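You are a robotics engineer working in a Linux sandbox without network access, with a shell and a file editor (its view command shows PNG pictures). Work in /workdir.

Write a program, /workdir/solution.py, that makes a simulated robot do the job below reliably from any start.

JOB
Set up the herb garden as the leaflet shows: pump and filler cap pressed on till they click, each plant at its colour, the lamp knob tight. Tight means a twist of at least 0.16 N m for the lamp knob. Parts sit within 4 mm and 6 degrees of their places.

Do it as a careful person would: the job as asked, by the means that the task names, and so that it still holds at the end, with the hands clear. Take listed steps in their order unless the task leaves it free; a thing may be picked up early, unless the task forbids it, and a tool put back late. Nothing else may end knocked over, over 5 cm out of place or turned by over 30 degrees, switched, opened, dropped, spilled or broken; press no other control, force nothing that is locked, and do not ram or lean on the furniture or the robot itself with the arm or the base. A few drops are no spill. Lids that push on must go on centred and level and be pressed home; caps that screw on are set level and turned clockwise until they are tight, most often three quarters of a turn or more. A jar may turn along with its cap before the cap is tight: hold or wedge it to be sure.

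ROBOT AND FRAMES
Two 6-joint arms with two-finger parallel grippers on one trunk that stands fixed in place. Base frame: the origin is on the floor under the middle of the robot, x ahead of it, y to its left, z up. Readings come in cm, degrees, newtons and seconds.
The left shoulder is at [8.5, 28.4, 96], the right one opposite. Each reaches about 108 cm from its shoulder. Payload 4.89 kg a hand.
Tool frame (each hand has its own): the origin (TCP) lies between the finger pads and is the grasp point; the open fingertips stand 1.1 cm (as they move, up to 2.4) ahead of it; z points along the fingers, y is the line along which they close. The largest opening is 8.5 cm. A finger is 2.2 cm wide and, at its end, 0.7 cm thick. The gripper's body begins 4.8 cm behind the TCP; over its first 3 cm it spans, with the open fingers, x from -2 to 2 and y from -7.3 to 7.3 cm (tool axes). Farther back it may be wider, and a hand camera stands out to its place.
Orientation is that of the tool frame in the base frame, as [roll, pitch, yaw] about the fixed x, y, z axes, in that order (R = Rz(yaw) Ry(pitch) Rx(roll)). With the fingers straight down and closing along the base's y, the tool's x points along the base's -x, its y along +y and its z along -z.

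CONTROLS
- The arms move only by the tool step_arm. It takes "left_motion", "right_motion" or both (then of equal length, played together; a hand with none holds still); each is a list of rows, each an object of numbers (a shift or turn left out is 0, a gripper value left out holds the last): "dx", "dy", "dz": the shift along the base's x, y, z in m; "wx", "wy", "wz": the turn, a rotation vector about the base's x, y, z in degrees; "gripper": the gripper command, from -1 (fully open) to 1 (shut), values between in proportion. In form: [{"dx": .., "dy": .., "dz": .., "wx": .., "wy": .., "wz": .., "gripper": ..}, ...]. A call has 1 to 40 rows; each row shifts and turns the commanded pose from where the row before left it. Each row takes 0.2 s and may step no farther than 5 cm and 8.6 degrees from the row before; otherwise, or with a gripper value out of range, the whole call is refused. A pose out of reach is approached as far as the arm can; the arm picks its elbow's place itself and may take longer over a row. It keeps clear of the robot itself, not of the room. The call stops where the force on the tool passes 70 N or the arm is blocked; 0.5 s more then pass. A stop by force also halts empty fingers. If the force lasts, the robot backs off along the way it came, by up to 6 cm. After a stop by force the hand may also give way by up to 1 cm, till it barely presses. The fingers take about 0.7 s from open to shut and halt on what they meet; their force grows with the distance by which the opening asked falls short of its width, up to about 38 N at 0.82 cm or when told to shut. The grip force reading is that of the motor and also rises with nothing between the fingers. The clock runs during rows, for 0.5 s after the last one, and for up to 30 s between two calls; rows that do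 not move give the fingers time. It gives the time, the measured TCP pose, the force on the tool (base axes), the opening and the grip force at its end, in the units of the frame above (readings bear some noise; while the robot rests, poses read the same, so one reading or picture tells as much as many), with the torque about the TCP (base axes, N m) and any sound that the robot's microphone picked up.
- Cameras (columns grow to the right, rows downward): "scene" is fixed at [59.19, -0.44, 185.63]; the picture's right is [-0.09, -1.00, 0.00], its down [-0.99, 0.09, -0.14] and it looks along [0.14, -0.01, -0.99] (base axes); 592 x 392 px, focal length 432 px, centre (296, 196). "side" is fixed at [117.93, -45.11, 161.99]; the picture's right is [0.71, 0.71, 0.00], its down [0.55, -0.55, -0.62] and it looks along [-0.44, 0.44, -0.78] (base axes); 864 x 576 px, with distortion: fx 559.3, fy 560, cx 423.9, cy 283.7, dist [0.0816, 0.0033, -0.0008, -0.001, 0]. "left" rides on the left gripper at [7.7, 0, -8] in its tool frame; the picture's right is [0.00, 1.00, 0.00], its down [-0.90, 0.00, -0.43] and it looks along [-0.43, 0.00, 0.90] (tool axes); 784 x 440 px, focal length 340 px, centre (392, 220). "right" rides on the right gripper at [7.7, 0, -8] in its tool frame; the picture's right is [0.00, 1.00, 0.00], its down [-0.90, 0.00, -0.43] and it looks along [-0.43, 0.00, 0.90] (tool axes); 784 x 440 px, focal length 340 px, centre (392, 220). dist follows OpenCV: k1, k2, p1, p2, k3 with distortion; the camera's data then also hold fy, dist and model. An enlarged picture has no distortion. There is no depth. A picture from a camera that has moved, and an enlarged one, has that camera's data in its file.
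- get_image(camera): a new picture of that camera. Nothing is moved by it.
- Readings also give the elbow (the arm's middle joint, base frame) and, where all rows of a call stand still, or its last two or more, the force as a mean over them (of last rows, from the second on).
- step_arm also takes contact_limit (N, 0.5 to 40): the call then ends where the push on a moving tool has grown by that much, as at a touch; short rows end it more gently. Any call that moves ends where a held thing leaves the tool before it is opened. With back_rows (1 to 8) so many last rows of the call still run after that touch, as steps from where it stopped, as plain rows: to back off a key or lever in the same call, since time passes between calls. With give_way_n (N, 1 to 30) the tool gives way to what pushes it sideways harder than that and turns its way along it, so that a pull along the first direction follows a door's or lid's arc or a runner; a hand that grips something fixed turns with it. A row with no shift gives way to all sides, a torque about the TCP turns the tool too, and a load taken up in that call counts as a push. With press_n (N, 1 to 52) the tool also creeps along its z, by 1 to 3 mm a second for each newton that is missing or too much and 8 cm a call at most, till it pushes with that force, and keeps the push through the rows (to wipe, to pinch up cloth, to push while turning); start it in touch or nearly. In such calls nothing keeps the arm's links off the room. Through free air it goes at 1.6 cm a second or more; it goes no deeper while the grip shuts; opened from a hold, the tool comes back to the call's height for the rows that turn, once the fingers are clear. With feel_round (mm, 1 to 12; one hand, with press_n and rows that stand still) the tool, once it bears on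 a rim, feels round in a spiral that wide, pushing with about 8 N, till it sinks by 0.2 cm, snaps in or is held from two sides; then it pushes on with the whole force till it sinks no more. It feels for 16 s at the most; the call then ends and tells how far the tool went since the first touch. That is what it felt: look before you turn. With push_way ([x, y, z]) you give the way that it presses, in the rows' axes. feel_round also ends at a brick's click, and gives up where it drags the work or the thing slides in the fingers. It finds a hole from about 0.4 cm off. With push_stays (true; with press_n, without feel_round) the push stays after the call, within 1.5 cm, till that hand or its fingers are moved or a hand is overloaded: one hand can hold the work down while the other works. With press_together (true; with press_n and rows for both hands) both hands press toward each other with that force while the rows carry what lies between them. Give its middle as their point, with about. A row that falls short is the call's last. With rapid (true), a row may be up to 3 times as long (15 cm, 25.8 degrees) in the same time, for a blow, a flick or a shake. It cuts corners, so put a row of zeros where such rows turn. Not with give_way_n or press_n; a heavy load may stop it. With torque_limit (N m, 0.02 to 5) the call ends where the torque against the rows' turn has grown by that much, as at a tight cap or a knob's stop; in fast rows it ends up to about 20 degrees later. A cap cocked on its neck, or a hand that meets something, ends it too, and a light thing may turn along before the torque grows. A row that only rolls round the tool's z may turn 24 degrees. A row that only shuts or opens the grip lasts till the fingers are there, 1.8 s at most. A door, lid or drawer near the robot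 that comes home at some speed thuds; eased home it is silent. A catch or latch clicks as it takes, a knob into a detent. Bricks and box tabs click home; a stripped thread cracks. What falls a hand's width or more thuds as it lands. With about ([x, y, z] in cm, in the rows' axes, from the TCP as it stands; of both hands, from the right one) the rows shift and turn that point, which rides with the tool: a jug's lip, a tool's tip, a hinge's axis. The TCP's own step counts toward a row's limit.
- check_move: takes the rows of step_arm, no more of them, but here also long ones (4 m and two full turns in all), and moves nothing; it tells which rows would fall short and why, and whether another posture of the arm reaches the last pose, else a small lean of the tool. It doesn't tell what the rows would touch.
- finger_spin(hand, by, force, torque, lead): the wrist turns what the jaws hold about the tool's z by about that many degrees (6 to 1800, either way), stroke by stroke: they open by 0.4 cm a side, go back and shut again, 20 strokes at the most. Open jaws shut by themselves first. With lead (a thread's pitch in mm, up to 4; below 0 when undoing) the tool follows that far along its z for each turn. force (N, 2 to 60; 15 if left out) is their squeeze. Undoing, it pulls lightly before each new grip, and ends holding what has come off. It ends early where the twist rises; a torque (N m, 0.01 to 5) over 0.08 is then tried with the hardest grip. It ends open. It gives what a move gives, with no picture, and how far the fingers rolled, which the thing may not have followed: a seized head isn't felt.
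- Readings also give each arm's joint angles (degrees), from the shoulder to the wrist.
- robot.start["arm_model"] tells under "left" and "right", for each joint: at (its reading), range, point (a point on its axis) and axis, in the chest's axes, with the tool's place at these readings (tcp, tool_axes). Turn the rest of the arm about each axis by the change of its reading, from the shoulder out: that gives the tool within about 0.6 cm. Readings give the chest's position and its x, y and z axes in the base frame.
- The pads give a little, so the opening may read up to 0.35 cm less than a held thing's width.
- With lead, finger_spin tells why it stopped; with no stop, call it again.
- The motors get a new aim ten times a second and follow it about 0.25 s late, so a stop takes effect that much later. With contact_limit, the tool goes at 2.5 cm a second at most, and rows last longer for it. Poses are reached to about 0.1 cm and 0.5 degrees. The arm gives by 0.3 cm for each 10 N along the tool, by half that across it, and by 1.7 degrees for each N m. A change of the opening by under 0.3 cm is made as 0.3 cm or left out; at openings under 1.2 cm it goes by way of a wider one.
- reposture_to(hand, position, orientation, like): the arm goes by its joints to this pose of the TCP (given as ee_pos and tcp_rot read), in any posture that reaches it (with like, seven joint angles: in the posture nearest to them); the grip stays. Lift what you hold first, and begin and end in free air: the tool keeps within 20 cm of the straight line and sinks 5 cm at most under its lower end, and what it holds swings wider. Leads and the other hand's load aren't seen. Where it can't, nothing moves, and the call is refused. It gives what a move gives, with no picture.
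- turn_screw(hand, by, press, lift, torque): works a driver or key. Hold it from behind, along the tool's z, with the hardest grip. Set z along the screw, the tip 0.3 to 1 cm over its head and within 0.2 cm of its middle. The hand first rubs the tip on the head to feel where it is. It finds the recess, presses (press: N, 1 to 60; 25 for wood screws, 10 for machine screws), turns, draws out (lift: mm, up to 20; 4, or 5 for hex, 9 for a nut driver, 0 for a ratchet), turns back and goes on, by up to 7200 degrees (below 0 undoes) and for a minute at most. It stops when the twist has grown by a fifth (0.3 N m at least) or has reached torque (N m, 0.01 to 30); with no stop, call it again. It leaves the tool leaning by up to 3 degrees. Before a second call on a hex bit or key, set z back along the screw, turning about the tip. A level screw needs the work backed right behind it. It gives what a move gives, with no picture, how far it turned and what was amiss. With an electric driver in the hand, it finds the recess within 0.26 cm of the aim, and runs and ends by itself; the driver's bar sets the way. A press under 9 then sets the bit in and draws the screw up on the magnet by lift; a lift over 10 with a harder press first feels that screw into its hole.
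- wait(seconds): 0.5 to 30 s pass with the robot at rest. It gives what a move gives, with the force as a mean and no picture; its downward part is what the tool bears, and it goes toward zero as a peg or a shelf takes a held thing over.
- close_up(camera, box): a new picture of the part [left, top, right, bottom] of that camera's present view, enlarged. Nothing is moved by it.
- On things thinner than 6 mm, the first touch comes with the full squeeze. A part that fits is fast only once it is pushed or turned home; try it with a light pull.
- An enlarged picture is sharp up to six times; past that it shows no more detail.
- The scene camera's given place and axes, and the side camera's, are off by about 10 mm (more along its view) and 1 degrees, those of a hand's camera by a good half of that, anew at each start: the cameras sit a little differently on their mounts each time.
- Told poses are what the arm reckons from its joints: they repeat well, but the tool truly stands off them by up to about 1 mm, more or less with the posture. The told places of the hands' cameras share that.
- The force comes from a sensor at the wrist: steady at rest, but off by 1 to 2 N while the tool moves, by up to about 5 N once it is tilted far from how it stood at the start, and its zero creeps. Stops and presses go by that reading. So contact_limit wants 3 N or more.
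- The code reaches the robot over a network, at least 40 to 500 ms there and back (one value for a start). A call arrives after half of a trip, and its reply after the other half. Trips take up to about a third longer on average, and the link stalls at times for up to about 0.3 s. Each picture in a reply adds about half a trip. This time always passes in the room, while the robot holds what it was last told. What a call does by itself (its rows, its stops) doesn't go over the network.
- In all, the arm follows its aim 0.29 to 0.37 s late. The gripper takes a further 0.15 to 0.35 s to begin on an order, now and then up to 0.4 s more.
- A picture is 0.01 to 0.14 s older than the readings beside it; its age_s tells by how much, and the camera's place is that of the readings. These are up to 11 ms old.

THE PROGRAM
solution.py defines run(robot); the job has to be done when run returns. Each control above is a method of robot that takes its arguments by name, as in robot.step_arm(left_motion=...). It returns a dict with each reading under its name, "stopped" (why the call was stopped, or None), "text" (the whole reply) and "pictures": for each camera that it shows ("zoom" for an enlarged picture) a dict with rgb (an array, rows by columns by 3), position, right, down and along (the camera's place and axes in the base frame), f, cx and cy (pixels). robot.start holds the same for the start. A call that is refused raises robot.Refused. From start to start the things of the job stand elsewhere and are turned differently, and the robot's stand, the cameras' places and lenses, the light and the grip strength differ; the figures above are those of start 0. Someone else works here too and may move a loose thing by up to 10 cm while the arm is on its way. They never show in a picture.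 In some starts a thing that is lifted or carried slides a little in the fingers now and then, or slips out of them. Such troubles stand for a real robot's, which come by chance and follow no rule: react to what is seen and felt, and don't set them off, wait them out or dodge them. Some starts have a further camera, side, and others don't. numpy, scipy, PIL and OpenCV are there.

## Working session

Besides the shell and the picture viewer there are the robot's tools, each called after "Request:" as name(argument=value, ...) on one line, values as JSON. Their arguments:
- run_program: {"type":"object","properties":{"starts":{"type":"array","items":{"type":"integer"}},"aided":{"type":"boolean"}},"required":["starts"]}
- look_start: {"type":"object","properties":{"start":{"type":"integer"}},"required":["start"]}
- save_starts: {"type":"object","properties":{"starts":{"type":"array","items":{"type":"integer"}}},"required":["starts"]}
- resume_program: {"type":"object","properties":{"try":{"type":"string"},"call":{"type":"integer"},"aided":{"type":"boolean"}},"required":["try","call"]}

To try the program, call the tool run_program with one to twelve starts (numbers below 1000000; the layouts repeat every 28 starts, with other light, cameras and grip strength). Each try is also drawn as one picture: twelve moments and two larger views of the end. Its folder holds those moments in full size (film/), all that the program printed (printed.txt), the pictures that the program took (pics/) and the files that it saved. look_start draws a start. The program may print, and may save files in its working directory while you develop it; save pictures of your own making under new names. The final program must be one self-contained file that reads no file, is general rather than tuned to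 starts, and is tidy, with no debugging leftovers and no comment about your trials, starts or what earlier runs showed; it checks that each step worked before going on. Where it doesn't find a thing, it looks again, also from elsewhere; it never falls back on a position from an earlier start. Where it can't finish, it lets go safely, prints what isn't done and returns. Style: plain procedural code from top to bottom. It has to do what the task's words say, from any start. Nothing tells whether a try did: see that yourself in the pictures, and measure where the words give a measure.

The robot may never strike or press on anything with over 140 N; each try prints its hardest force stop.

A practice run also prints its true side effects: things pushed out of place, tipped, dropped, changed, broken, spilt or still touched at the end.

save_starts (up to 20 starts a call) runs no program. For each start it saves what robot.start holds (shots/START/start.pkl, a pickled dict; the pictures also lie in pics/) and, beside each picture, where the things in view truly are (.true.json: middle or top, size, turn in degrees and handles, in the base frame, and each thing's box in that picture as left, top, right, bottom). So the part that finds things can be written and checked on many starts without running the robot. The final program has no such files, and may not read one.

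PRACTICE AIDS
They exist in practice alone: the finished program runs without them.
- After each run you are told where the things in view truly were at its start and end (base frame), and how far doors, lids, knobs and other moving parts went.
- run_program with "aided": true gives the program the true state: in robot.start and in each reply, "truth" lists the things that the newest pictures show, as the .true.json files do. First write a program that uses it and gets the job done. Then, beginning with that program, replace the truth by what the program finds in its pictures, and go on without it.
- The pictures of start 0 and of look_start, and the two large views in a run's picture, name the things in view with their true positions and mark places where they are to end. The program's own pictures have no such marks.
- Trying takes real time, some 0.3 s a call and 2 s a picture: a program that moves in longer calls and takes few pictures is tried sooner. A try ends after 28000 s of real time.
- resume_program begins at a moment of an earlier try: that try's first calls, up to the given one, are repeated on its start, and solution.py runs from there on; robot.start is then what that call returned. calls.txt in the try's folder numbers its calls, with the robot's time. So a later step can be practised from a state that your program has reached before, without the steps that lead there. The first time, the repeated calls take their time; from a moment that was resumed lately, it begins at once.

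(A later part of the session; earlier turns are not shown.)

```bash
cd /workdir && cat src/a_shapes.py src/b_vision.py
```

```text
"""Set up the herb garden in the leaflet's order.

Lengths are in cm, angles in degrees, and a pose is a 4 x 4 matrix in the base frame. Each part has a model of its
shape and colours, with the origin at the middle of its foot. A part is found by sliding that model over a picture
and measured by fitting its outline to the picture's edges.
"""
import cv2
import numpy as np
from scipy.optimize import least_squares, linear_sum_assignment
from scipy.spatial.transform import Rotation

X, Y, Z = np.eye(3)


class Trouble(Exception):
    """A step did not go as it should."""


class Lost(Trouble):
    """A part left the fingers, or is not where it should be."""


# ---------------------------------------------------------------- geometry

def frame(position=(0, 0, 0), turn=(0, 0, 0)):
    """The pose at this position, turned by this rotation vector."""
    pose = np.eye(4)
    pose[:3, :3] = Rotation.from_rotvec(np.radians(turn)).as_matrix()
    pose[:3, 3] = position
    return pose


def upright(position, yaw=0.0):
    return frame(position, yaw * Z)


def shifted(pose, shift):
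    return frame(shift) @ pose


def turned(pose, turn, pivot):
    return frame(pivot, turn) @ frame(-np.asarray(pivot)) @ pose


def carry(pose, points):
    return np.asarray(points, float) @ pose[:3, :3].T + pose[:3, 3]


def inverse(pose):
    return np.linalg.inv(pose)


def yaw_of(pose):
    return np.degrees(np.arctan2(pose[1, 0], pose[0, 0]))


def tilt_of(pose):
    return np.degrees(np.arccos(np.clip(pose[2, 2], -1, 1)))


def difference(start, goal):
    """The shift and the turn that lead from one pose to another."""
    turn = Rotation.from_matrix(goal[:3, :3] @ start[:3, :3].T).as_rotvec()
    return goal[:3, 3] - start[:3, 3], np.degrees(turn)


def distance(pose, other):
    return np.linalg.norm(pose[:3, 3] - other[:3, 3])


def disc(radius, *heights, x=0.0, y=0.0):
    angle = np.radians(np.arange(0, 360, 7.5))
    return np.array([(x + radius * np.cos(a), y + radius * np.sin(a), z) for z in heights for a in angle])


def slab(depth, width, *heights, x=0.0, y=0.0, corner=0.0):
    """The outline of a box with rounded corners."""
    points = []
    for z in heights:
        for quarter, (sx, sy) in enumerate([(1, 1), (-1, 1), (-1, -1), (1, -1)]):
            for a in np.radians(90 * quarter + np.linspace(0, 90, 5 if corner else 1)):
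                points.append((x + sx * (depth / 2 - corner) + corner * np.cos(a),
                               y + sy * (width / 2 - corner) + corner * np.sin(a), z))
    return np.array(points)


# ---------------------------------------------------------------- the parts

TABLE_HEIGHT = 74.0
TANK_TOP, SEAT_TOP, PEG_TOP, LEDGE = 8.3, 0.8, 1.55, 7.4
SOCKET_X, SOCKET_FLOOR = 8.7, 4.3
DECK_TOP, NECK_TOP, CAP_FOOT = 0.6, 2.2, 1.0
FLANGE, BASKET_TOP, PLUG_TOP, PLUG_FOOT = 4.0, 4.8, 5.6, 0.4
SHOULDER, TENON_TOP, STUD_TOP = 17.37, 19.0, 20.15
HUB_TOP, KNOB_TOP = 1.8, 1.4
BASKET_RACK_TOP, PLANT_RACK_TOP, BLOCK_TOP, HOLDER_FLOOR = 4.44, 3.44, 3.52, 0.4
RINGS = [((0, -11.5), "orange"), ((3.6, -5.8), "green"), ((-3.6, -5.8), "purple"),
         ((3.6, 5.8), "purple"), ((-3.6, 5.8), "green"), ((0, 11.5), "orange")]
RACK_HOLES = [(x, y) for y in (-6.2, 0, 6.2) for x in (-3.1, 3.1)]

CONTRAST = np.array([(0.33, 0.33, 0.33), (1.2, 0, -1.2), (-0.7, 1.4, -0.7)]).T

# A colour: its ranges of warmth, tint and brightness.
COLOURS = {
    "wood": ((0.13, 0.36), (-0.045, 0.08), (32, 260)),
    "white": ((-0.08, 0.08), (-0.07, 0.07), (88, 400)),
    "grey": ((-0.07, 0.06), (-0.07, 0.07), (36, 115)),
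    "black": ((-0.10, 0.22), (-0.07, 0.06), (-50, 50)),
    "hollow": ((-0.10, 0.25), (-0.07, 0.07), (-50, 92)),
    "blue": ((-1, -0.13), (-0.25, 0.15), (10, 400)),
    "rack": ((-0.12, 0.08), (0.06, 0.28), (10, 120)),
    "green": ((-0.12, 0.2), (0.25, 1), (15, 400)),
    "purple": ((-0.15, 0.13), (-1, -0.14), (15, 400)),
    "orange": ((0.24, 1), (-0.2, -0.01), (40, 400)),
    "soil": ((0.07, 0.24), (-0.09, 0.03), (5, 115)),
    "glass": ((-0.04, 0.145), (-0.02, 0.1), (45, 170)),
    "metal": ((-0.04, 0.17), (-0.05, 0.05), (45, 400)),
}

# A look: convex pieces from the lowest to the highest, each with its colour and whether its area and its edge count.
PLUG = [(np.r_[disc(0.74, 0), disc(1.0, 2.8), disc(1.1, PLUG_TOP)], "soil", "area edge")]
LEAF = np.array([(0.1, 0, -0.1), (0.45, 0.28, 0), (0.45, -0.28, 0), (1, 0, 0.1)])
LOOKS = {
    "leaflet": [(np.r_[slab(0, 42, 0.4), slab(0, 42, 10.4, x=5)], "white", "area edge"),
                (np.r_[slab(0, 44, 9.4, x=4.5), slab(0, 44, 28.5, x=14)], None, "")],
    "tank": [(slab(3.4, 3.95, 0, TANK_TOP, x=SOCKET_X), "white", "area"),
             (slab(14, 30, 0.1, TANK_TOP, corner=0.6), "white", "area edge"),
             (slab(1.47, 2.11, TANK_TOP, x=SOCKET_X), "hollow", "area edge"),
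             (disc(2.0, SEAT_TOP), "hollow", "edge")],
    "deck": [(slab(13, 29, DECK_TOP), "grey", "area")]
    + [(disc(2.55, DECK_TOP, x=x, y=y), colour, "area edge") for (x, y), colour in RINGS]
    + [(disc(1.75, DECK_TOP, x=x, y=y), None, "") for (x, y), _ in RINGS]
    + [(disc(1.85, DECK_TOP, NECK_TOP + 0.3), None, "")],
    "basket rack": [(slab(12.35, 18.93, 0, BASKET_RACK_TOP, corner=0.6), "rack", "edge"),
                    (slab(12.35, 18.93, BASKET_RACK_TOP, corner=0.6), "rack", "area")]
    + [(disc(1.9, BASKET_RACK_TOP, BASKET_RACK_TOP + 0.8, x=x, y=y), None, "") for x, y in RACK_HOLES],
    "plant rack": [(slab(12.35, 18.93, 0, PLANT_RACK_TOP, corner=0.6), "rack", "edge"),
                   (slab(12.35, 18.93, PLANT_RACK_TOP, corner=0.6), "rack", "area")]
    + [(disc(1.2, PLANT_RACK_TOP, 6, x=x, y=y), None, "") for x, y in RACK_HOLES],
    "block": [(slab(6.76, 6.76, 0, BLOCK_TOP, corner=0.6), "rack", "area edge"),
              (slab(1.9, 2.3, BLOCK_TOP, STUD_TOP), None, "")],
    "pump": [(np.r_[disc(1.8, 0.05, 3.15), disc(1.6, 3.35)], "black", "area edge"),
             (disc(0.4, 3.35, 4.33), "blue", "area edge")],
    "cap": [(np.r_[disc(1.83, 0.03, 1.32), disc(1.68, 1.47)], "blue", "area edge")],
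    "basket": [(np.r_[disc(1.05, 0), disc(1.5, FLANGE)], "white", "area"),
               (disc(1.8, FLANGE, BASKET_TOP), "white", "area edge"),
               (disc(1.3, BASKET_TOP), None, "")],
    "seed plug": PLUG,
    "basil": PLUG + [(carry(upright(height * Z, yaw), LEAF * size), "purple", "area")
                     for height, yaw, size in [(7.5, 0, 1.9), (7.5, 180, 1.9), (8.7, 90, 1.65), (8.7, 270, 1.65)]],
    "rosemary": PLUG + [(np.r_[disc(0.8, 6.8), disc(0.6, 10.8)], None, "")],
    "dome": [(np.r_[disc(2.17, 0, 3.1), disc(1.8, 3.7)], "glass", "edge"), (disc(1.9, 3.6), "glass", "area")],
    "post": [(slab(1.42, 2.0, 0, SHOULDER), "metal", "area edge"), (slab(1.42, 2.0, SHOULDER), "white", "edge"),
             (slab(1.0, 1.4, SHOULDER, TENON_TOP), "grey", "edge"), (slab(1.0, 1.4, TENON_TOP), "white", "edge"),
             (disc(0.3, TENON_TOP + 0.15, STUD_TOP), "metal", "edge")],
    "lamp": [(slab(5.6, 23, 0.2, 1.4, x=-8.7, corner=0.5), "white", "area"),
             (slab(5, 2.6, 0.2, 1.6, x=-3.9), "white", "area"),
             (slab(3.0, 3.4, 0.1, HUB_TOP - 0.05, corner=0.4), "white", "area"),
             (slab(1.06, 1.46, HUB_TOP), "hollow", "area edge")]
    + [(slab(3.22, 0.2, 1.6, x=-8.7, y=y), "hollow", "edge") for y in np.arange(-9, 9.1, 1.2)],
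    "knob": [(disc(1.38, 0.1, KNOB_TOP), "black", "area edge"), (disc(0.32, KNOB_TOP), "black", "edge")],
}
LOOKS["full rack"] = LOOKS["basket rack"] + [(points + (x, y, HOLDER_FLOOR), colour, use)
                                             for x, y in RACK_HOLES for points, colour, use in LOOKS["basket"][1:]]

# The turn after which a thing looks the same again. Things that are not listed are round.
PERIODS = {"leaflet": 180, "tank": 180, "deck": 180, "basket rack": 180, "plant rack": 180, "block": 90, "post": 180,
           "lamp": 360, "basil": 180}
KEYED = ("deck", "post", "lamp")

# How a part that has fallen over may lie: its tilt, its roll, and the height of its origin.
RESTS = {"pump": [(90, 0, 1.8)], "cap": [(180, 0, 1.47), (90, 0, 1.83)], "basket": [(79.4, 0, 1.03), (180, 0, 4.8)],
         "seed plug": [(88, 0, 0.9)], "rosemary": [(88, 0, 0.9)], "basil": [(85, 45, 0.8), (85, 135, 0.8)],
         "dome": [(180, 0, 3.7), (90, 0, 2.17)], "post": [(90, 0, 0.71), (90, 90, 1.0)], "knob": [(90, 0, 1.38)]}

# The room that a part takes: boxes as middle x, y, half depth, half width, added radius, foot and top.
SOLIDS = {
    "leaflet": [(x + 8, 0, 8, 21, 0, 0, 2 * x + 4) for x in np.arange(0, 14, 2.0)],
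    "tank": [(x, 0, 0.4, 15, 0, 0, TANK_TOP) for x in (-6.6, 6.6)]
    + [(0, y, 7, 0.4, 0, 0, TANK_TOP) for y in (-14.6, 14.6)] + [(SOCKET_X, 0, 1.7, 2, 0, 0, TANK_TOP)],
    "deck": [(0, 0, 6.5, 14.5, 0, 0, DECK_TOP), (0, 0, 0, 0, 1.5, 0, NECK_TOP)],
    "basket rack": [(0, 0, 6.2, 9.5, 0, 0, BASKET_RACK_TOP)],
    "plant rack": [(0, 0, 6.2, 9.5, 0, 0, PLANT_RACK_TOP)],
    "block": [(0, 0, 2.8, 2.8, 0.6, 0, BLOCK_TOP)],
    "pump": [(0, 0, 0, 0, 1.8, 0, 3.35), (0, 0, 0, 0, 0.4, 3.35, 4.35)],
    "cap": [(0, 0, 0, 0, 1.83, 0, 1.5)],
    "basket": [(0, 0, 0, 0, 1.4, 0, FLANGE), (0, 0, 0, 0, 1.8, FLANGE, BASKET_TOP)],
    "seed plug": [(0, 0, 0, 0, 1.1, 0, PLUG_TOP)],
    "basil": [(0, 0, 0, 0, 1.1, 0, PLUG_TOP), (0, 0, 0, 0, 1.8, 7.2, 8.8)],
    "rosemary": [(0, 0, 0, 0, 1.1, 0, PLUG_TOP), (0, 0, 0, 0, 0.9, PLUG_TOP, 10.6)],
    "dome": [(0, 0, 0, 0, 2.2, 0, 3.7)],
    "post": [(0, 0, 0.7, 1.0, 0, 0, TENON_TOP), (0, 0, 0, 0, 0.3, TENON_TOP, STUD_TOP)],
    "lamp": [(-8.7, 0, 2.8, 11.5, 0, 0, 1.6), (-3.7, 0, 2.3, 1.3, 0, 0, 1.6), (0, 0, 1.5, 1.7, 0, 0, HUB_TOP)],
    "knob": [(0, 0, 0, 0, 1.4, 0, KNOB_TOP)],
}

# What is known so far.
now = {}        # the robot and its latest readings
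things = {}     # name: pose of each thing that stands somewhere
stands_on = {}  # name: the thing that it stands on or in, unless that is the table
sunk = {}       # name: how far its origin lies under the surface round it
held = {}       # hand: the name of the part that it holds, its width, and its pose in the tool frame (grip)
gains = {}      # camera: factors that even out its colour cast and brightness
mounts = {}     # camera: shift and turn by which it sits off its told place
levels = {}     # hand: by how much it reads heights too high, judged by the table
table = {}      # its front, left and right edge


def kind(name):
    """'basket 3' is a 'basket'."""
    return name.rstrip(" 0123456789")


# ---------------------------------------------------------------- pictures

def project(view, points, mount=None):
    """The pixels at which the view shows these points."""
    mount = mounts.get(view["camera"], np.zeros(6)) if mount is None else mount
    local = (carry(view["from_base"], points) - mount[:3]) @ frame(turn=mount[3:])[:3, :3].T
    return local[..., :2] / np.maximum(local[..., 2:], 0.5) * view["f"] + view["centre"]


def eye(view):
    return carry(inverse(view["from_base"]), mounts.get(view["camera"], np.zeros(6))[:3])


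def fingertip(width):
    """How far the fingertips stand ahead of the TCP at this opening."""
    return np.sqrt(5.715 ** 2 - (width / 2 - 0.6) ** 2) - 3.28


def fill(image, pixels, value=1):
    hull = cv2.convexHull(np.clip(pixels, -8000, 8000).astype(np.float32))
    cv2.fillConvexPoly(image, np.round(hull * 8).astype(np.int32), value, shift=3)


def make_view(camera, shown):
    """A picture, ready for measuring: even colours, the camera's data, and a mask of what the fingers leave free."""
    u, _, v = np.linalg.svd(np.array([shown["right"], shown["down"], shown["along"]], float))
    place = frame(shown["position"] - levels.get(camera, 0) * Z)
    place[:3, :3] = (u @ v).T
    rgb = cv2.GaussianBlur(np.asarray(shown["rgb"], np.float32), (0, 0), 0.7)
    if camera not in gains:
        red, green, blue = rgb.reshape(-1, 3).T + 1
        wood = (red > 1.1 * green) & (red < 1.5 * green) & (green > 1.25 * blue) & (green > 50)
        gains[camera] = np.array([125, 97, 65]) / np.median(rgb.reshape(-1, 3)[wood], axis=0)
    view = {"camera": camera, "from_base": inverse(place), "f": shown["f"],
            "centre": np.array([shown["cx"], shown["cy"]]) - 0.5,
            "rgb": rgb * gains[camera].astype(np.float32), "free": np.ones(rgb.shape[:2], np.uint8)}
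    if camera != "scene":
        half, tip = now[camera + "_width"] / 2, fingertip(now[camera + "_width"])
        margin = 0.12 if camera in mounts else 0.8
        pad = [(half, tip), (half + 0.7, tip), (half + 1.3, tip - 0.7), (half + 1.3, tip - 4), (half, tip - 4)]
        link = [(half + 0.2, tip - 3.9), (half + 3.2, tip - 4.5), (7, -6.5), (0.7, -6.5)]
        for side in (-1, 1):
            for shape, depth in ((pad, 1.1), (link, 1.5)):
                points = [(x, side * (y + dy), z + margin) for y, z in shape for dy in (-margin, margin)
                          for x in (-depth - margin, depth + margin)]
                fill(view["free"], project(view, carry(tool(camera), points)), 0)
    return view


def picture(camera):
    return make_view(camera, now["robot"].get_image(camera=camera)["pictures"][camera])


def enlarged(view, points):
    """A new, enlarged picture of the part of this view in which the points lie."""
    size = np.array(view["free"].shape[::-1])
    pixels = np.clip(project(view, points), 0, size)
    half = size / 2 * np.clip(np.max(np.ptp(pixels, axis=0) / size), 0.2, 1)
    middle = np.clip((pixels.min(axis=0) + pixels.max(axis=0)) / 2, half, size - half)
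    box = [int(v) for v in np.r_[middle - half, middle + half]]
    return make_view(view["camera"], now["robot"].close_up(camera=view["camera"], box=box)["pictures"]["zoom"])


def outline(name, pose, margin=0.0):
    """Points all over the surface of a thing's solids."""
    points = []
    for x, y, hx, hy, radius, foot, top in SOLIDS[kind(name)]:
        heights = np.linspace(foot, top + margin, int((top - foot) / 2) + 2)
        rim = disc(radius + margin, 0)[::4] if radius + margin else np.zeros((1, 3))
        for px in np.linspace(x - hx, x + hx, int(np.ceil(hx)) + 1):
            for py in np.linspace(y - hy, y + hy, int(np.ceil(hy)) + 1):
                points += [rim + (px, py, z) for z in heights]
    return carry(pose, np.concatenate(points))


def without(view, names):
    """The view with these known things, and what the hands hold, blanked out."""
    free = view["free"].copy()
    for name, pose in [(name, things[name]) for name in names] + [(held[hand]["name"], part_pose(hand)) for hand in held]:
        for points, _, _ in LOOKS[kind(name)]:
            fill(free, project(view, carry(pose, points)), 0)
    return {**view, "free": free}


def likeness(rgb, colour):
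    """How well each pixel has this colour, from 0 to 1."""
    red, green, blue = np.moveaxis(rgb, -1, 0)
    total = red + green + blue + 15
    values = ((red - blue) / total, (2 * green - red - blue) / total, total / 3 - 5)
    result = np.ones(total.shape, np.float32)
    for value, (low, high), soft in zip(values, COLOURS[colour], (0.04, 0.04, 14)):
        result *= np.clip(np.minimum(value - low, high - value) / soft + 0.5, 0, 1)
    return result


def pieces(look, pose, floor):
    """The pieces of a look, in the part's frame, as far as they stand above the floor that hides the rest."""
    for points, colour, use in look[::-1] if tilt_of(pose) > 135 else look:
        heights = carry(pose, points)[:, 2]
        if heights.max() > floor + 0.2:
            yield points + np.outer(np.maximum(floor - heights, 0), pose[2, :3]), colour, use


def top_view(view, corner, size, per_cm):
    """The picture laid out on a level plane (rows along x, columns along y), and where it is valid."""
    grid = np.mgrid[0:size[0], 0:size[1], 0:1].transpose(1, 2, 3, 0)[:, :, 0] / per_cm + corner
    pixels = project(view, grid).astype(np.float32)
    return (cv2.remap(view["rgb"], pixels, None, cv2.INTER_LINEAR),
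            cv2.remap(view["free"], pixels, None, cv2.INTER_NEAREST).astype(np.float32))


def slide(view, look, poses, reach, floor, ground):
    """Slide the look, in each of these poses, over the view. Gives the best score and pose at every shift."""
    middle, camera = poses[0][:3, 3], eye(view)
    main = next(carry(poses[0], points) for points, _, use in pieces(look, poses[0], floor) if "area" in use)
    level = min(main[:, 2].max(), camera[2] - 4)
    per_cm = float(np.clip(70 / np.ptp(main, axis=0).max(), 3, 8 if max(reach) < 20 else 5))
    drawn = []
    for pose in poses:
        rays = [(carry(pose, points) - camera, colour, use) for points, colour, use in pieces(look, pose, floor)]
        drawn.append([((camera + ray * (level - camera[2]) / np.minimum(ray[:, 2:], -3) - middle)[:, :2] * per_cm,
                       colour, use) for ray, colour, use in rays])
    band = max(2, int(0.8 * per_cm))
    spots = np.concatenate([spots for shapes in drawn for spots, _, use in shapes if "area" in use])
    low = np.floor(spots.min(axis=0)).astype(int) - band - 1
    size = np.ceil(spots.max(axis=0)).astype(int) + band + 2 - low
    steps = np.round(np.array(reach) * per_cm).astype(int)
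    rgb, valid = top_view(view, np.r_[middle[:2] + (low - steps) / per_cm, level], size + 2 * steps, per_cm)
    colours = sorted({colour for _, colour, use in drawn[0] if "area" in use})
    masks = {colour: likeness(rgb, colour) * valid for colour in colours + [ground] * bool(ground)}

    def mean(colour, area):
        area = area.astype(np.float32)
        seen = cv2.matchTemplate(valid, area, cv2.TM_CCORR)
        return cv2.matchTemplate(masks[colour], area, cv2.TM_CCORR) / np.maximum(seen, 0.5 * area.sum() + 1)

    scores = []
    kernel = cv2.getStructuringElement(cv2.MORPH_ELLIPSE, (2 * band + 1, 2 * band + 1))
    for shapes in drawn:
        labels = np.zeros(size, np.uint8)
        for spots, colour, use in shapes:
            fill(labels, (spots - low)[:, ::-1], colours.index(colour) + 1 if "area" in use else 99)
        total, weights = 0.0, 1e-6
        for label, colour in enumerate(colours, 1):
            inside = (labels == label).astype(np.uint8)
            around = (cv2.dilate(inside, kernel) > inside) & (labels < 99)
            weight = inside.sum() ** 0.25
            total, weights = total + weight * (mean(colour, inside) - mean(colour, around)), weights + weight
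        score = total / weights
        if ground:
            body = (labels > 0).astype(np.uint8)
            score = score * (0.4 + 0.6 * mean(ground, cv2.dilate(body, kernel) > body))
        scores.append(score)
    return np.max(scores, axis=0), np.argmax(scores, axis=0), steps, per_cm


def search(view, look, poses, reach, floor=0.0, ground=None, count=1):
    """The places within reach of these poses where the view shows the look best, each as score and pose."""
    scores, best, steps, per_cm = slide(view, look, poses, reach, floor, ground)
    found = []
    for _ in range(count):
        peak = np.unravel_index(np.argmax(scores), scores.shape)
        shift = np.r_[(peak - steps) / per_cm, 0]
        if max(reach) > 2 and np.linalg.norm(shift) > 1:
            found += search(view, look, [shifted(pose, shift) for pose in poses], (2, 2), floor, ground)
        else:
            found.append((float(scores[peak]), shifted(poses[best[peak]], shift)))
        cv2.circle(scores, (int(peak[1]), int(peak[0])), int(3 * per_cm), -1, -1)
    return sorted(found, key=lambda entry: -entry[0])


def nearest_edges(view, pixels, normals, colour, span):
    """How far out along each normal, within the span, a thing of this colour ends, and whether an edge shows there."""
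    offsets = np.arange(-span - 2, span + 2.1, 0.5)
    lines = pixels[:, None] + offsets[None, :, None] * normals[:, None]
    rgb = np.mean([cv2.remap(view["rgb"], (lines + aside * normals[:, None, ::-1] * (1, -1)).astype(np.float32), None,
                             cv2.INTER_LINEAR, borderMode=cv2.BORDER_REPLICATE) for aside in (-1.3, 0, 1.3)], axis=0)
    change = np.linalg.norm((rgb[:, 2:] - rgb[:, :-2]) @ CONTRAST, axis=2)
    before, at, after = change[:, 2:-4], change[:, 3:-3], change[:, 4:-2]
    like = likeness(rgb, colour)
    merit = np.sqrt(at) * (0.15 + 0.25 * like[:, :-8] + np.maximum(like[:, :-8] - like[:, 8:], 0))
    merit *= (at >= before) * (at >= after) * np.exp(-0.5 * (offsets[4:-4] / span) ** 2)
    best = np.arange(len(pixels)), np.argmax(merit, axis=1)
    fine = 0.25 * (before - after)[best] / np.minimum((before - 2 * at + after)[best], -1e-6)
    return offsets[4:-4][best[1]] + np.clip(fine, -0.25, 0.25), (at[best] > 3) & (merit[best] > 0)


def edges(view, look, pose, floor, leeway):
    """Points on the look's outlines, their outward directions in the picture, and the nearest edges that it shows.

    Also gives for each point whether an edge was seen, and the size of a cm in pixels there."""
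    shapes = [(points, cv2.convexHull(project(view, carry(pose, points)).astype(np.float32), returnPoints=False)[:, 0],
               colour, use) for points, colour, use in pieces(look, pose, floor)]
    rims = [project(view, carry(pose, points[hull])).astype(np.float32) for points, hull, _, _ in shapes]
    rows = []
    for index, (points, hull, colour, use) in enumerate(shapes):
        if "edge" not in use or len(hull) < 3:
            continue
        free = view["free"].copy()
        for other, (_, _, other_colour, other_use) in enumerate(shapes):
            if other > index and other_use != "area" or other < index and other_colour == colour and "area" in use:
                fill(free, rims[other], 0)
        sides = np.roll(rims[index], -1, axis=0) - rims[index]
        lengths = np.linalg.norm(sides, axis=1) + 1e-6
        ends = np.cumsum(lengths)
        along = np.linspace(0, ends[-1], int(np.clip(ends[-1] / 4, 12, 160)) * 2 + 1)[1::2]
        k = np.searchsorted(ends, along)
        share = ((ends[k] - along) / lengths[k])[:, None]
        model = points[hull[k]] * share + points[np.roll(hull, -1)[k]] * (1 - share)
        tangent = sides[k] / lengths[k, None]
        normal = tangent[:, ::-1] * (1, -1)
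        pixels = project(view, carry(pose, model))
        scale = view["f"] / np.maximum(carry(view["from_base"] @ pose, model)[:, 2], 1)
        span = np.ceil(np.clip(leeway * np.median(scale), 2, 40))
        offset, seen = nearest_edges(view, pixels, normal, colour, span)
        near = (pixels[:, None] + np.array([-2, 2])[None, :, None] * normal[:, None]).astype(np.float32)
        shown = cv2.remap(free, near, None, cv2.INTER_NEAREST).all(axis=1)
        rows.append(np.c_[model, normal, pixels + offset[:, None] * normal, seen, scale][shown])
    rows = np.concatenate(rows) if rows else np.zeros((0, 9))
    return rows[:, :3], rows[:, 3:5], rows[:, 5:7], rows[:, 7] > 0, rows[:, 8]


def fit(views, look, pose, shifts, turns=(), floor=0.0, leeway=0.5, pivot=None, calibrate=False):
    """Shift and turn the pose, along and about these axes, till the look's outlines lie on the views' edges.

    Gives the pose and the share of the outline that agrees. To calibrate, the camera's mount is fitted as well."""
    camera = views[0]["camera"]
    pivot = pose[:3, 3] if pivot is None else pivot
    shifts, turns = np.reshape(shifts, (-1, 3)), np.reshape(turns, (-1, 3))
    values = np.zeros(len(shifts) + len(turns))
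    if calibrate:
        values = np.r_[values, mounts.setdefault(camera, np.zeros(6))]
    stiffness = np.r_[np.full(len(shifts), 1.0), np.full(len(values) - len(shifts), 0.1)]

    def posed(values):
        turn = values[len(shifts):len(shifts) + len(turns)] @ turns
        return shifted(turned(pose, turn, pivot), values[:len(shifts)] @ shifts)

    def misses(values):
        now_at, mount = posed(values), values[-6:] if calibrate else None
        return np.concatenate([np.sum((project(view, carry(now_at, model), mount) - pixels) * normal, axis=1)
                               for view, (model, normal, pixels, _, _) in zip(views, found)])

    for width in np.geomspace(leeway, 0.08, 5):
        found = [edges(view, look, posed(values), floor, width) for view in views]
        seen, scale = (np.concatenate([entry[k] for entry in found]) for k in (3, 4))
        if seen.sum() < 12:
            return pose, 0.0
        values = least_squares(lambda v: np.r_[misses(v)[seen], stiffness * v], values, loss="cauchy", max_nfev=12,
                               f_scale=max(0.5, 0.25 * width * np.median(scale))).x
        if calibrate:
            mounts[camera] = values[-6:]
    return posed(values), float(np.mean(seen & (np.abs(misses(values)) < np.maximum(0.8, 0.04 * scale))))
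```

```bash
cd /workdir && cat src/c_motion.py src/d_find.py
```

```text
# ---------------------------------------------------------------- the arms

SIDES = {"left": 1, "right": -1}
OTHER = {"left": "right", "right": "left"}
UPPER_AND_FOREARM, ARM_OFFSET, WRIST_LINK, HAND_LENGTH = 81.6, 13.4, 10.0, 24.2
CAMERA, CAMERA_AIM = np.array([7.7, 0, -8]), np.array([-0.35, 0, 0.94])
WIDE_OPEN = 8.5


def command(control, **arguments):
    reply = getattr(now["robot"], control)(**arguments)
    now.update(reply, clicks=now.get("clicks", 0) + ("snap" in str(reply.get("heard"))))
    return reply


def tool(hand):
    pose = frame(now[hand + "_ee_pos"] - levels.get(hand, 0) * Z)
    pose[:3, :3] = Rotation.from_euler("xyz", now[hand + "_tcp_rot"], degrees=True).as_matrix()
    return pose


def pointing(position, yaw, lean):
    """A tool pose whose fingers point down, leaned toward the yaw's direction, with the camera behind them."""
    return upright(position, yaw) @ frame(turn=(180 - lean) * Y)


def heading(pose):
    """The yaw of a tool pose."""
    return np.degrees(np.arctan2(-pose[0, 1], pose[1, 1]))


def backed(pose, length):
    return pose @ frame(-length * Z)


def viewpoint(point, length, yaw, lean):
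    """The tool pose from which the hand's camera sees the point from that far."""
    pose = pointing((0, 0, 0), yaw, lean)
    return shifted(pose, point - carry(pose, CAMERA + length * CAMERA_AIM))


def between(start, goals, stride, swing):
    """Tool poses on straight lines through the goals, a stride and a swing apart at most. The wrist never winds up."""
    poses = [start]
    for goal in goals:
        first, yaw = poses[-1], heading(goal) - heading(poses[-1])
        shift, lean = difference(first, turned(goal, -yaw * Z, goal[:3, 3]))
        count = int(np.ceil(max(np.linalg.norm(shift) / stride, (abs(yaw) + np.linalg.norm(lean)) / swing, 1)))
        for share in np.arange(1, count + 1) / count:
            pose = turned(turned(first, share * lean, first[:3, 3]), share * yaw * Z, first[:3, 3])
            poses.append(shifted(pose, share * shift))
    return poses


def play(hand, rows, **options):
    """Play the rows, and give the last reply."""
    for first in range(0, len(rows), 40):
        reply = command("step_arm", **{hand + "_motion": rows[first:first + 40]}, **options)
        if hand in held and now[hand + "_width"] < held[hand]["width"] - 0.45 or "left the tool" in str(reply["stopped"]):
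            raise Lost("it slipped out of the fingers")
        if reply["stopped"]:
            break
    return reply


def move(hand, goals, stride=4.5, swing=8.0, rest=0, **options):
    """Go through the goals on straight lines, then rest for some rows."""
    poses = between(tool(hand), goals, stride, swing)
    steps = [difference(start, goal) for start, goal in zip(poses, poses[1:])]
    rows = [dict(zip(("dx", "dy", "dz", "wx", "wy", "wz"), np.r_[shift / 100, turn].tolist())) for shift, turn in steps]
    return play(hand, rows + [{}] * rest, **options)


def set_opening(hand, opening):
    command("step_arm", **{hand + "_motion": [{"gripper": float(np.clip(1 - 2 * opening / WIDE_OPEN, -1, 1))}]})


def arm_base(hand):
    return np.add(now["chest position"], now["robot"].start["arm_model"][hand]["point"][0])


def wrist_joints(hand, pose):
    """Where the wrist's last and middle joint and the forearm's end are with the tool in this pose."""
    last = pose[:3, 3] - HAND_LENGTH * pose[:3, 2] - arm_base(hand)
    way = np.arctan2(last[1], last[0]) + SIDES[hand] * np.arcsin(ARM_OFFSET / max(np.hypot(*last[:2]), 20))
    across = np.array([-np.sin(way), np.cos(way), 0])
    link = np.cross(pose[:3, 2], across)
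    middle = last - WRIST_LINK * link / np.linalg.norm(link)
    return arm_base(hand) + np.array([last, middle, middle - across * (last @ across)])


def slack(hand, pose):
    """By how much the arm could stretch farther in this pose, or its forearm move out over the table's side."""
    forearm = wrist_joints(hand, pose)[2]
    room = SIDES[hand] * (table.get(hand, 100 * SIDES[hand]) - forearm[1])
    return min(UPPER_AND_FOREARM - np.linalg.norm(forearm - arm_base(hand)), room - 1.0, 140 - abs(heading(pose)))


def arm_balls(hand, pose):
    """Balls that fill the wrist and the forearm, in the base frame."""
    last, middle, forearm = wrist_joints(hand, pose)
    centres = np.r_[np.linspace(last, 1.3 * middle - 0.3 * last, 4), np.linspace(middle, forearm, 4),
                    np.linspace(forearm, 0.6 * forearm + 0.4 * arm_base(hand), 8)]
    return np.c_[centres, np.full(len(centres), 4.3)]


def hand_balls(opening):
    """Balls that fill the hand at this opening: x, y, z in the tool frame, and the radius."""
    half, tip = opening / 2, fingertip(opening)
    one_side = [(x, half + 0.36, tip - 0.36, 0.36) for x in (-0.74, 0, 0.74)]
    one_side += [(x, half + 0.63, tip - z, 0.63) for x in (-0.5, 0.5) for z in (1.2, 2.1, 3.0, 3.9)]
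    one_side += [(x, half + 1.1, tip - 4.6, 0.9) for x in (-0.7, 0.7)]
    one_side += [(0, half + 2.5, tip - 5.2, 1.0), (0, half / 2 + 4.5, tip / 2 - 6.4, 1.1), (0, 6.2, -7.8, 1.3),
                 (0, 1, -7, 2.1), (0, 2.5, -8.5, 2.1), (8.2, 1.1, -9.8, 1.8), (8.2, 3.3, -9.8, 1.8)]
    middle = [(-4.3, 0, -10.3, 2.3)] + [(0, 0, z, 4.2) for z in (-12, -16, -20, -24)]
    return np.r_[one_side, np.multiply(one_side, (1, -1, 1, 1)), middle]


def part_balls(name, pose):
    points = outline(name, pose)
    return np.c_[points, np.zeros(len(points))]


def clearance(hand, poses, balls, names, floor=-np.inf):
    """For each pose, the least gap from the balls that ride with it, and from the hand's arm, to those of the things'
    solids that stand above the floor. It is negative where the balls cut into the floor."""
    balls = np.array([np.r_[np.c_[carry(pose, balls[:, :3]), balls[:, 3]], arm_balls(hand, pose) if hand else balls[:0]]
                      for pose in poses])
    centres, radii = balls[..., :3], balls[..., 3]
    gaps = np.full(centres.shape[:2], 50.0)
    for name in names:
        local = carry(inverse(things[name]), centres)
        for x, y, hx, hy, radius, foot, top in SOLIDS[kind(name)]:
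            if carry(things[name], (x, y, top))[2] > floor + 0.15:
                beyond = np.maximum(np.abs(local - (x, y, (foot + top) / 2)) - (hx, hy, (top - foot) / 2), 0)
                aside = np.maximum(np.hypot(beyond[..., 0], beyond[..., 1]) - radius, 0)
                gaps = np.minimum(gaps, np.hypot(aside, beyond[..., 2]) - 0.01)
    above = (centres[..., 2] - radii).min(axis=1) - floor
    return np.where(above < 0, above, (gaps - radii).min(axis=1))


def raised(hand, pose, height):
    """The pose brought up to this height, and as much nearer to the arm's base as that needs."""
    pose = shifted(pose, max(height - pose[2, 3], 0) * Z)
    inward = (arm_base(hand) * (1, 0.6, 1) - pose[:3, 3]) * (1, 1, 0)
    for _ in range(20):
        if slack(hand, pose) < 0.3:
            pose = shifted(pose, inward / np.linalg.norm(inward))
    return pose


def go_over(hand, goal, rest):
    """Go to the goal by the lowest way over the things that leaves room for the hand and what it holds."""
    start, balls = tool(hand), hand_balls(now[hand + "_width"])
    if hand in held:
        balls = np.r_[balls, part_balls(held[hand]["name"], held[hand]["grip"])]
    ends = np.minimum(clearance(hand, [start, goal], balls, things) - 0.3, 1.0)
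    margin = 1.5 if distance(start, goal) > 3 or abs(heading(goal) - heading(start)) > 20 else ends.min()
    for height in min(start[2, 3], goal[2, 3]) + np.arange(0, 40, 1.5):
        up, over = raised(hand, start, height), raised(hand, goal, height)
        legs = [(start, up, ends[0]), (up, over, margin), (over, goal, ends[1])]
        if all(clearance(hand, between(first, [last], 1.2, 6), balls, things, TABLE_HEIGHT).min() >= need
               for first, last, need in legs):
            stops = [last for first, last, _ in legs[:2] if not np.allclose(first, last)] + [shifted(goal, 0.3 * Z), goal]
            reply = move(hand, stops, stride=3.5 if hand in held else 4.5, rest=rest)
            if reply["stopped"] or distance(tool(hand), goal) > 1.0:
                raise Trouble(f"the {hand} arm did not get where it was sent")
            return
    raise Trouble(f"there is no free way for the {hand} arm")


def park(hand):
    """Take the hand out of the other one's way and out of the scene camera's view of the table."""
    place = pointing(arm_base(hand) * (1, 0.75, 1) + (37, 0, 8), 0, 0)
    if distance(tool(hand), place) > 1.5:
        go_over(hand, place, 0)


def travel(hand, goal, rest=2):
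    """Only one hand works at a time: the other one is parked first."""
    park(OTHER[hand])
    now["hand"] = hand
    go_over(hand, goal, rest)


# ---------------------------------------------------------------- finding things

ON_THE_TABLE = ["deck", "tank", "basket rack", "plant rack", "block", "lamp", "leaflet", "cap", "pump", "knob",
                "dome 1", "dome 2"]
TOPS = {"basket rack": BASKET_RACK_TOP, "plant rack": PLANT_RACK_TOP, "deck": DECK_TOP, "tank": 0.3, "lamp": 1.4}
LEAST_SCORES = {"dome": 0.7, "tank": 0.3, "leaflet": 0.55, "post": np.inf}
LEAST_SHARES = {"post": 0.55, "basil": np.inf}


def riders(name):
    """All that stands on or in this thing."""
    return [rider for other in stands_on if stands_on[other] == name for rider in [other] + riders(other)]


def carriers(name):
    """The things under this one, from the lowest up, and the thing itself."""
    return (carriers(stands_on[name]) if name in stands_on else []) + [name]


def others_than(name):
    return [other for other in things if name not in carriers(other)]


def relocate(name, pose):
    change = pose @ inverse(things[name])
    for other in [name] + riders(name):
        things[other] = change @ things[other]


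def put_on(name, carrier, pose, depth):
    """Note that the thing stands at this pose, so deep in the carrier or, with none, on the table."""
    things[name], stands_on[name], sunk[name] = pose, carrier, depth
    if not carrier:
        del stands_on[name]


def floor_of(name):
    """The height of the surface round the thing."""
    return things[name][2, 3] + sunk.get(name, 0)


def fallen(pose):
    return tilt_of(pose) > 40


def resting(name, spot):
    """The poses in which a part may rest on this spot, upright or fallen over."""
    return [frame(spot + height * Z, tilt * Y) @ frame(turn=roll * Z)
            for tilt, roll, height in [(0, 0, 0)] + RESTS.get(kind(name), [])]


def middle_of(name, pose):
    return outline(name, pose).mean(axis=0)


def spins(name, pose, limit=180):
    """The pose, turned to all the yaws within the limit that make a difference for this thing."""
    limit = min(limit, 180 if 40 < tilt_of(pose) < 140 else PERIODS.get(kind(name), 0) / 2)
    pivot = middle_of(name, pose) if fallen(pose) else pose[:3, 3]
    return [turned(pose, yaw * Z, pivot) for yaw in np.linspace(-limit, limit, 2 * int(np.ceil(limit / 5)) + 1)]


def ground_of(name):
    return None if name in stands_on or name == "deck" else "wood"


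def in_sight(view, name):
    """The share of the thing that lies in the free part of the view."""
    pixels = project(view, outline(name, things[name])).astype(np.float32)
    return cv2.remap(view["free"], pixels[None], None, cv2.INTER_NEAREST).mean()


def view_of(view, name, everything=False):
    """The view without what may hide the thing or be taken for it, or without everything else that is known."""
    def away(other):
        return np.hypot(*(things[other][:3, 3] - eye(view))[:2])

    others = [other for other in things if other not in carriers(name) and things[other][2, 3] + 6 > floor_of(name)]
    return without(view, [other for other in others if everything or other in riders(name) or away(other) < away(name)])


def locate(view, name, reach=3.5):
    """Look for the thing within reach of where it was. If the view shows it, note its place."""
    look, floor, before, clear = LOOKS[kind(name)], floor_of(name), things[name], view_of(view, name)
    turns = [Z] * (kind(name) in PERIODS and name != "post" or fallen(before))
    if name == "lamp" and name in stands_on:
        turns.append(before[:3, 1])
    pose, share = fit([clear], look, before, [X, Y], turns, floor)
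    if share < LEAST_SHARES.get(kind(name), 0.8):
        poses = spins(name, before, 180 if reach > 5 or kind(name) == "basil" and not fallen(before) else 10)
        score, pose = search(view_of(view, name, reach > 5), look, poses, (reach, reach), floor, ground_of(name))[0]
        pose, share = fit([clear], look, pose, [X, Y], turns, floor)
        if share < (0.7 if score < LEAST_SCORES.get(kind(name), 0.35) else 0.3 * (view["camera"] in mounts)):
            return False
    relocate(name, pose)
    return True


def look_around(hand):
    """Take a picture and bring up to date the places of the things on the table that it shows well."""
    view = picture(hand)
    for name in list(things):
        if name not in stands_on and name != "leaflet" and distance(things[name], tool(hand)) < 45:
            if in_sight(view, name) > 0.8 and not locate(view, name):
                locate(view, name, 13)
    return view


def look_at(hand, point, length, yaw=0):
    """Bring the hand's camera over the point, leaning the hand as far as the reach demands."""
    for lean in range(0, 50, 5):
        for turn in (0, 20, 40):
            pose = viewpoint(point, length, yaw + turn * SIDES[hand], lean)
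            if slack(hand, pose) > 0.5 and clearance(hand, [pose], hand_balls(now[hand + "_width"]), things)[0] > 2:
                return travel(hand, pose)
    raise Trouble(f"the {hand} camera cannot be brought over the place")


def lookouts():
    """Views of the table from one place after another: first the scene camera's, then those of the hands."""
    for hand in SIDES:
        park(hand)
    yield picture("scene")
    for hand in SIDES:
        for x, y in ((72, 10), (72, 35), (90, 35), (90, 10)):
            look_at(hand, np.array([x, SIDES[hand] * y, TABLE_HEIGHT]), 40)
            yield picture(hand)


def search_table(view, name, rests=1):
    """The place on the table, if any, where the view shows the thing best, in the first so many ways of resting."""
    look = LOOKS["full rack" if name == "basket rack" and name not in things else kind(name)]
    view, found = without(view, others_than(name)), []
    for pose in resting(name, np.array([105 if name == "leaflet" else 90, 0, TABLE_HEIGHT]))[:rests]:
        poses = spins(name, pose, 20 if name == "leaflet" else 180)
        found += search(view, look, poses, (35, 60), TABLE_HEIGHT, None if name == "deck" else "wood", count=3)
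    score, pose = max(found, key=lambda entry: entry[0])
    return pose if score > min(LEAST_SCORES.get(kind(name), 0.35), 0.7) else None


def find(hand, name, view):
    """Find the thing in this view, or else from farther off and from other sides, or else all over the table."""
    if locate(view, name) or name not in stands_on and locate(view, name, 13):
        return view
    for yaw in (0, 50, -50):
        look_at(hand, middle_of(name, things[name]), 32, yaw)
        view = picture(hand)
        if locate(view, name) or name not in stands_on and locate(view, name, 15):
            return view
    if kind(name) in RESTS:
        raise Lost("it is not where it was")
    for view in lookouts():
        pose = search_table(view, name)
        if pose is not None:
            look_at(hand, pose[:3, 3], 35)
            relocate(name, shifted(things[name], (pose - things[name])[:3, 3] * (1, 1, 0)))
            view = picture(hand)
            if locate(view, name, 15):
                return view
    raise Trouble(f"the {name} was not found")


def find_fallen(hand, name, spot, homes):
    """Look for a part near the spot: in one of its homes, or on the table or on top of something, any way up."""
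    views = []
    for yaw in (-35, 35):
        look_at(hand, spot, 32, yaw)
        views.append(look_around(hand))
    options = list(homes)
    for support in [None] + [other for other in things if kind(other) in TOPS and other not in riders(name)]:
        level = things[support][2, 3] + TOPS[support] if support else TABLE_HEIGHT
        if not support or np.hypot(*(things[support][:2, 3] - spot[:2])) < 25:
            options += [(support, pose, level - pose[2, 3]) for pose in resting(name, np.r_[spot[:2], level])]
    found = []
    for view in views:
        for carrier, pose, depth in options:
            put_on(name, carrier, shifted(pose, (spot - middle_of(name, pose)) * (1, 1, 0) * fallen(pose)), depth)
            if locate(view, name, 2) or locate(view, name, 15):
                floor = floor_of(name)
                pose, share = fit([view_of(each, name) for each in views], LOOKS[kind(name)], things[name], [X, Y, Z],
                                  [X, Y, Z], floor - 0.5 * (depth <= 0), 0.8, middle_of(name, things[name]))
                found.append((share, carrier, pose, floor - pose[2, 3]))
    share, *place = max(found, key=lambda entry: entry[0], default=(0, *options[0]))
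    put_on(name, *place)
    return share > 0.55


def measure_table(view):
    corner = np.array([40, -90, TABLE_HEIGHT])
    rgb, valid = top_view(view, corner, (200, 360), 2)
    wood = cv2.morphologyEx((likeness(rgb, "wood") * valid > 0.5).astype(np.uint8), cv2.MORPH_OPEN, np.ones((5, 5)))
    _, labels, stats, _ = cv2.connectedComponentsWithStats(wood)
    top = labels == 1 + np.argmax(stats[1:, cv2.CC_STAT_AREA])
    rows, columns = top[top.any(axis=1)], top.T[top.any(axis=0)]
    table["front"] = corner[0] + np.percentile(np.argmax(columns, axis=1), 25) / 2
    table["right"] = corner[1] + np.percentile(np.argmax(rows, axis=1), 40) / 2
    table["left"] = corner[1] + (359 - np.percentile(np.argmax(rows[:, ::-1], axis=1), 25)) / 2


def calibrate(hand):
    """Find how the hand's camera sits on its mount, from views of the deck's rings from several sides."""
    for _ in range(3):
        look_at(hand, things["deck"][:3, 3], 38)
        views = [picture(hand)]
        find(hand, "deck", views[0])
        for yaw, lean, length in [(30, 20, 34), (80, 0, 32), (120, -10, 32), (0, -10, 28), (-40, 0, 30)]:
            pose = viewpoint(things["deck"][:3, 3], length, -SIDES[hand] * yaw, lean)
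            if slack(hand, pose) > 0.5 and clearance(hand, [pose], hand_balls(now[hand + "_width"]), things)[0] > 3:
                travel(hand, pose)
                views.append(picture(hand))
        pose, share = fit(views, LOOKS["deck"], things["deck"], [X, Y, Z], [Z], leeway=1.2, calibrate=True)
        if share > 0.9:
            levels[hand] = pose[2, 3] - TABLE_HEIGHT
            things["deck"] = shifted(pose, -levels[hand] * Z)
            return
        del mounts[hand]
    raise Trouble(f"the {hand} camera could not be calibrated")


def name_plants(hand):
    """Tell the plants in the rack apart by the colour of what grows on their plugs."""
    amounts = np.zeros((len(RACK_HOLES), 2))
    for yaw in (-25, 25):
        look_at(hand, things["plant rack"][:3, 3] + 6 * Z, 28, yaw)
        view = picture(hand)
        find(hand, "plant rack", view)
        for hole, (x, y) in enumerate(RACK_HOLES):
            crown = np.zeros_like(view["free"])
            fill(crown, project(view, carry(things["plant rack"], disc(1.5, 7.5, 9.5, x=x, y=y))))
            amounts[hole] += [likeness(view["rgb"], colour)[crown > 0].mean() for colour in ("purple", "green")]
    amounts = np.sqrt(amounts / amounts.max(axis=0))
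    costs = np.c_[-amounts, np.zeros(len(amounts))].repeat(2, axis=1)
    for hole, index in zip(*linear_sum_assignment(costs)):
        name = f"{('basil', 'rosemary', 'seed plug')[index // 2]} {index % 2 + 1}"
        pose = things["plant rack"] @ frame((*RACK_HOLES[hole], HOLDER_FLOOR))
        put_on(name, "plant rack", pose, PLANT_RACK_TOP - HOLDER_FLOOR)
    for name in riders("plant rack"):
        locate(view, name, 1)


def survey():
    """Find all the parts, first roughly with the scene camera, then with the hands' cameras."""
    for hand in SIDES:
        move(hand, [shifted(tool(hand), max(104 - tool(hand)[2, 3], 0) * Z)])
    for view in lookouts():
        if not table:
            measure_table(view)
        for name in ON_THE_TABLE:
            pose = None if name in things else search_table(view, name)
            if pose is not None:
                things[name] = pose
        if len(things) == len(ON_THE_TABLE):
            break
    else:
        raise Trouble("not found: " + ", ".join(name for name in ON_THE_TABLE if name not in things))
    for number, (x, y) in enumerate(RACK_HOLES, 1):
        pose = things["basket rack"] @ frame((x, y, BASKET_RACK_TOP - FLANGE))
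        put_on(f"basket {number}", "basket rack", pose, FLANGE)
    put_on("post", "block", things["block"] @ frame(HOLDER_FLOOR * Z), BLOCK_TOP - HOLDER_FLOOR)
    rough = dict(things)
    for hand in SIDES:
        calibrate(hand)
        for name in ["basket rack"] if hand == "left" else ["lamp", "cap", "tank"]:
            look_at(hand, things[name][:3, 3], 38)
            look_around(hand)
        if hand == "left":
            name_plants(hand)
    drift = np.median([things[name][:3, 3] - rough[name][:3, 3] for name in ON_THE_TABLE if name != "leaflet"], axis=0)
    things["leaflet"] = shifted(things["leaflet"], drift)
    table.update(front=table["front"] + drift[0], left=table["left"] + drift[1], right=table["right"] + drift[1])
```

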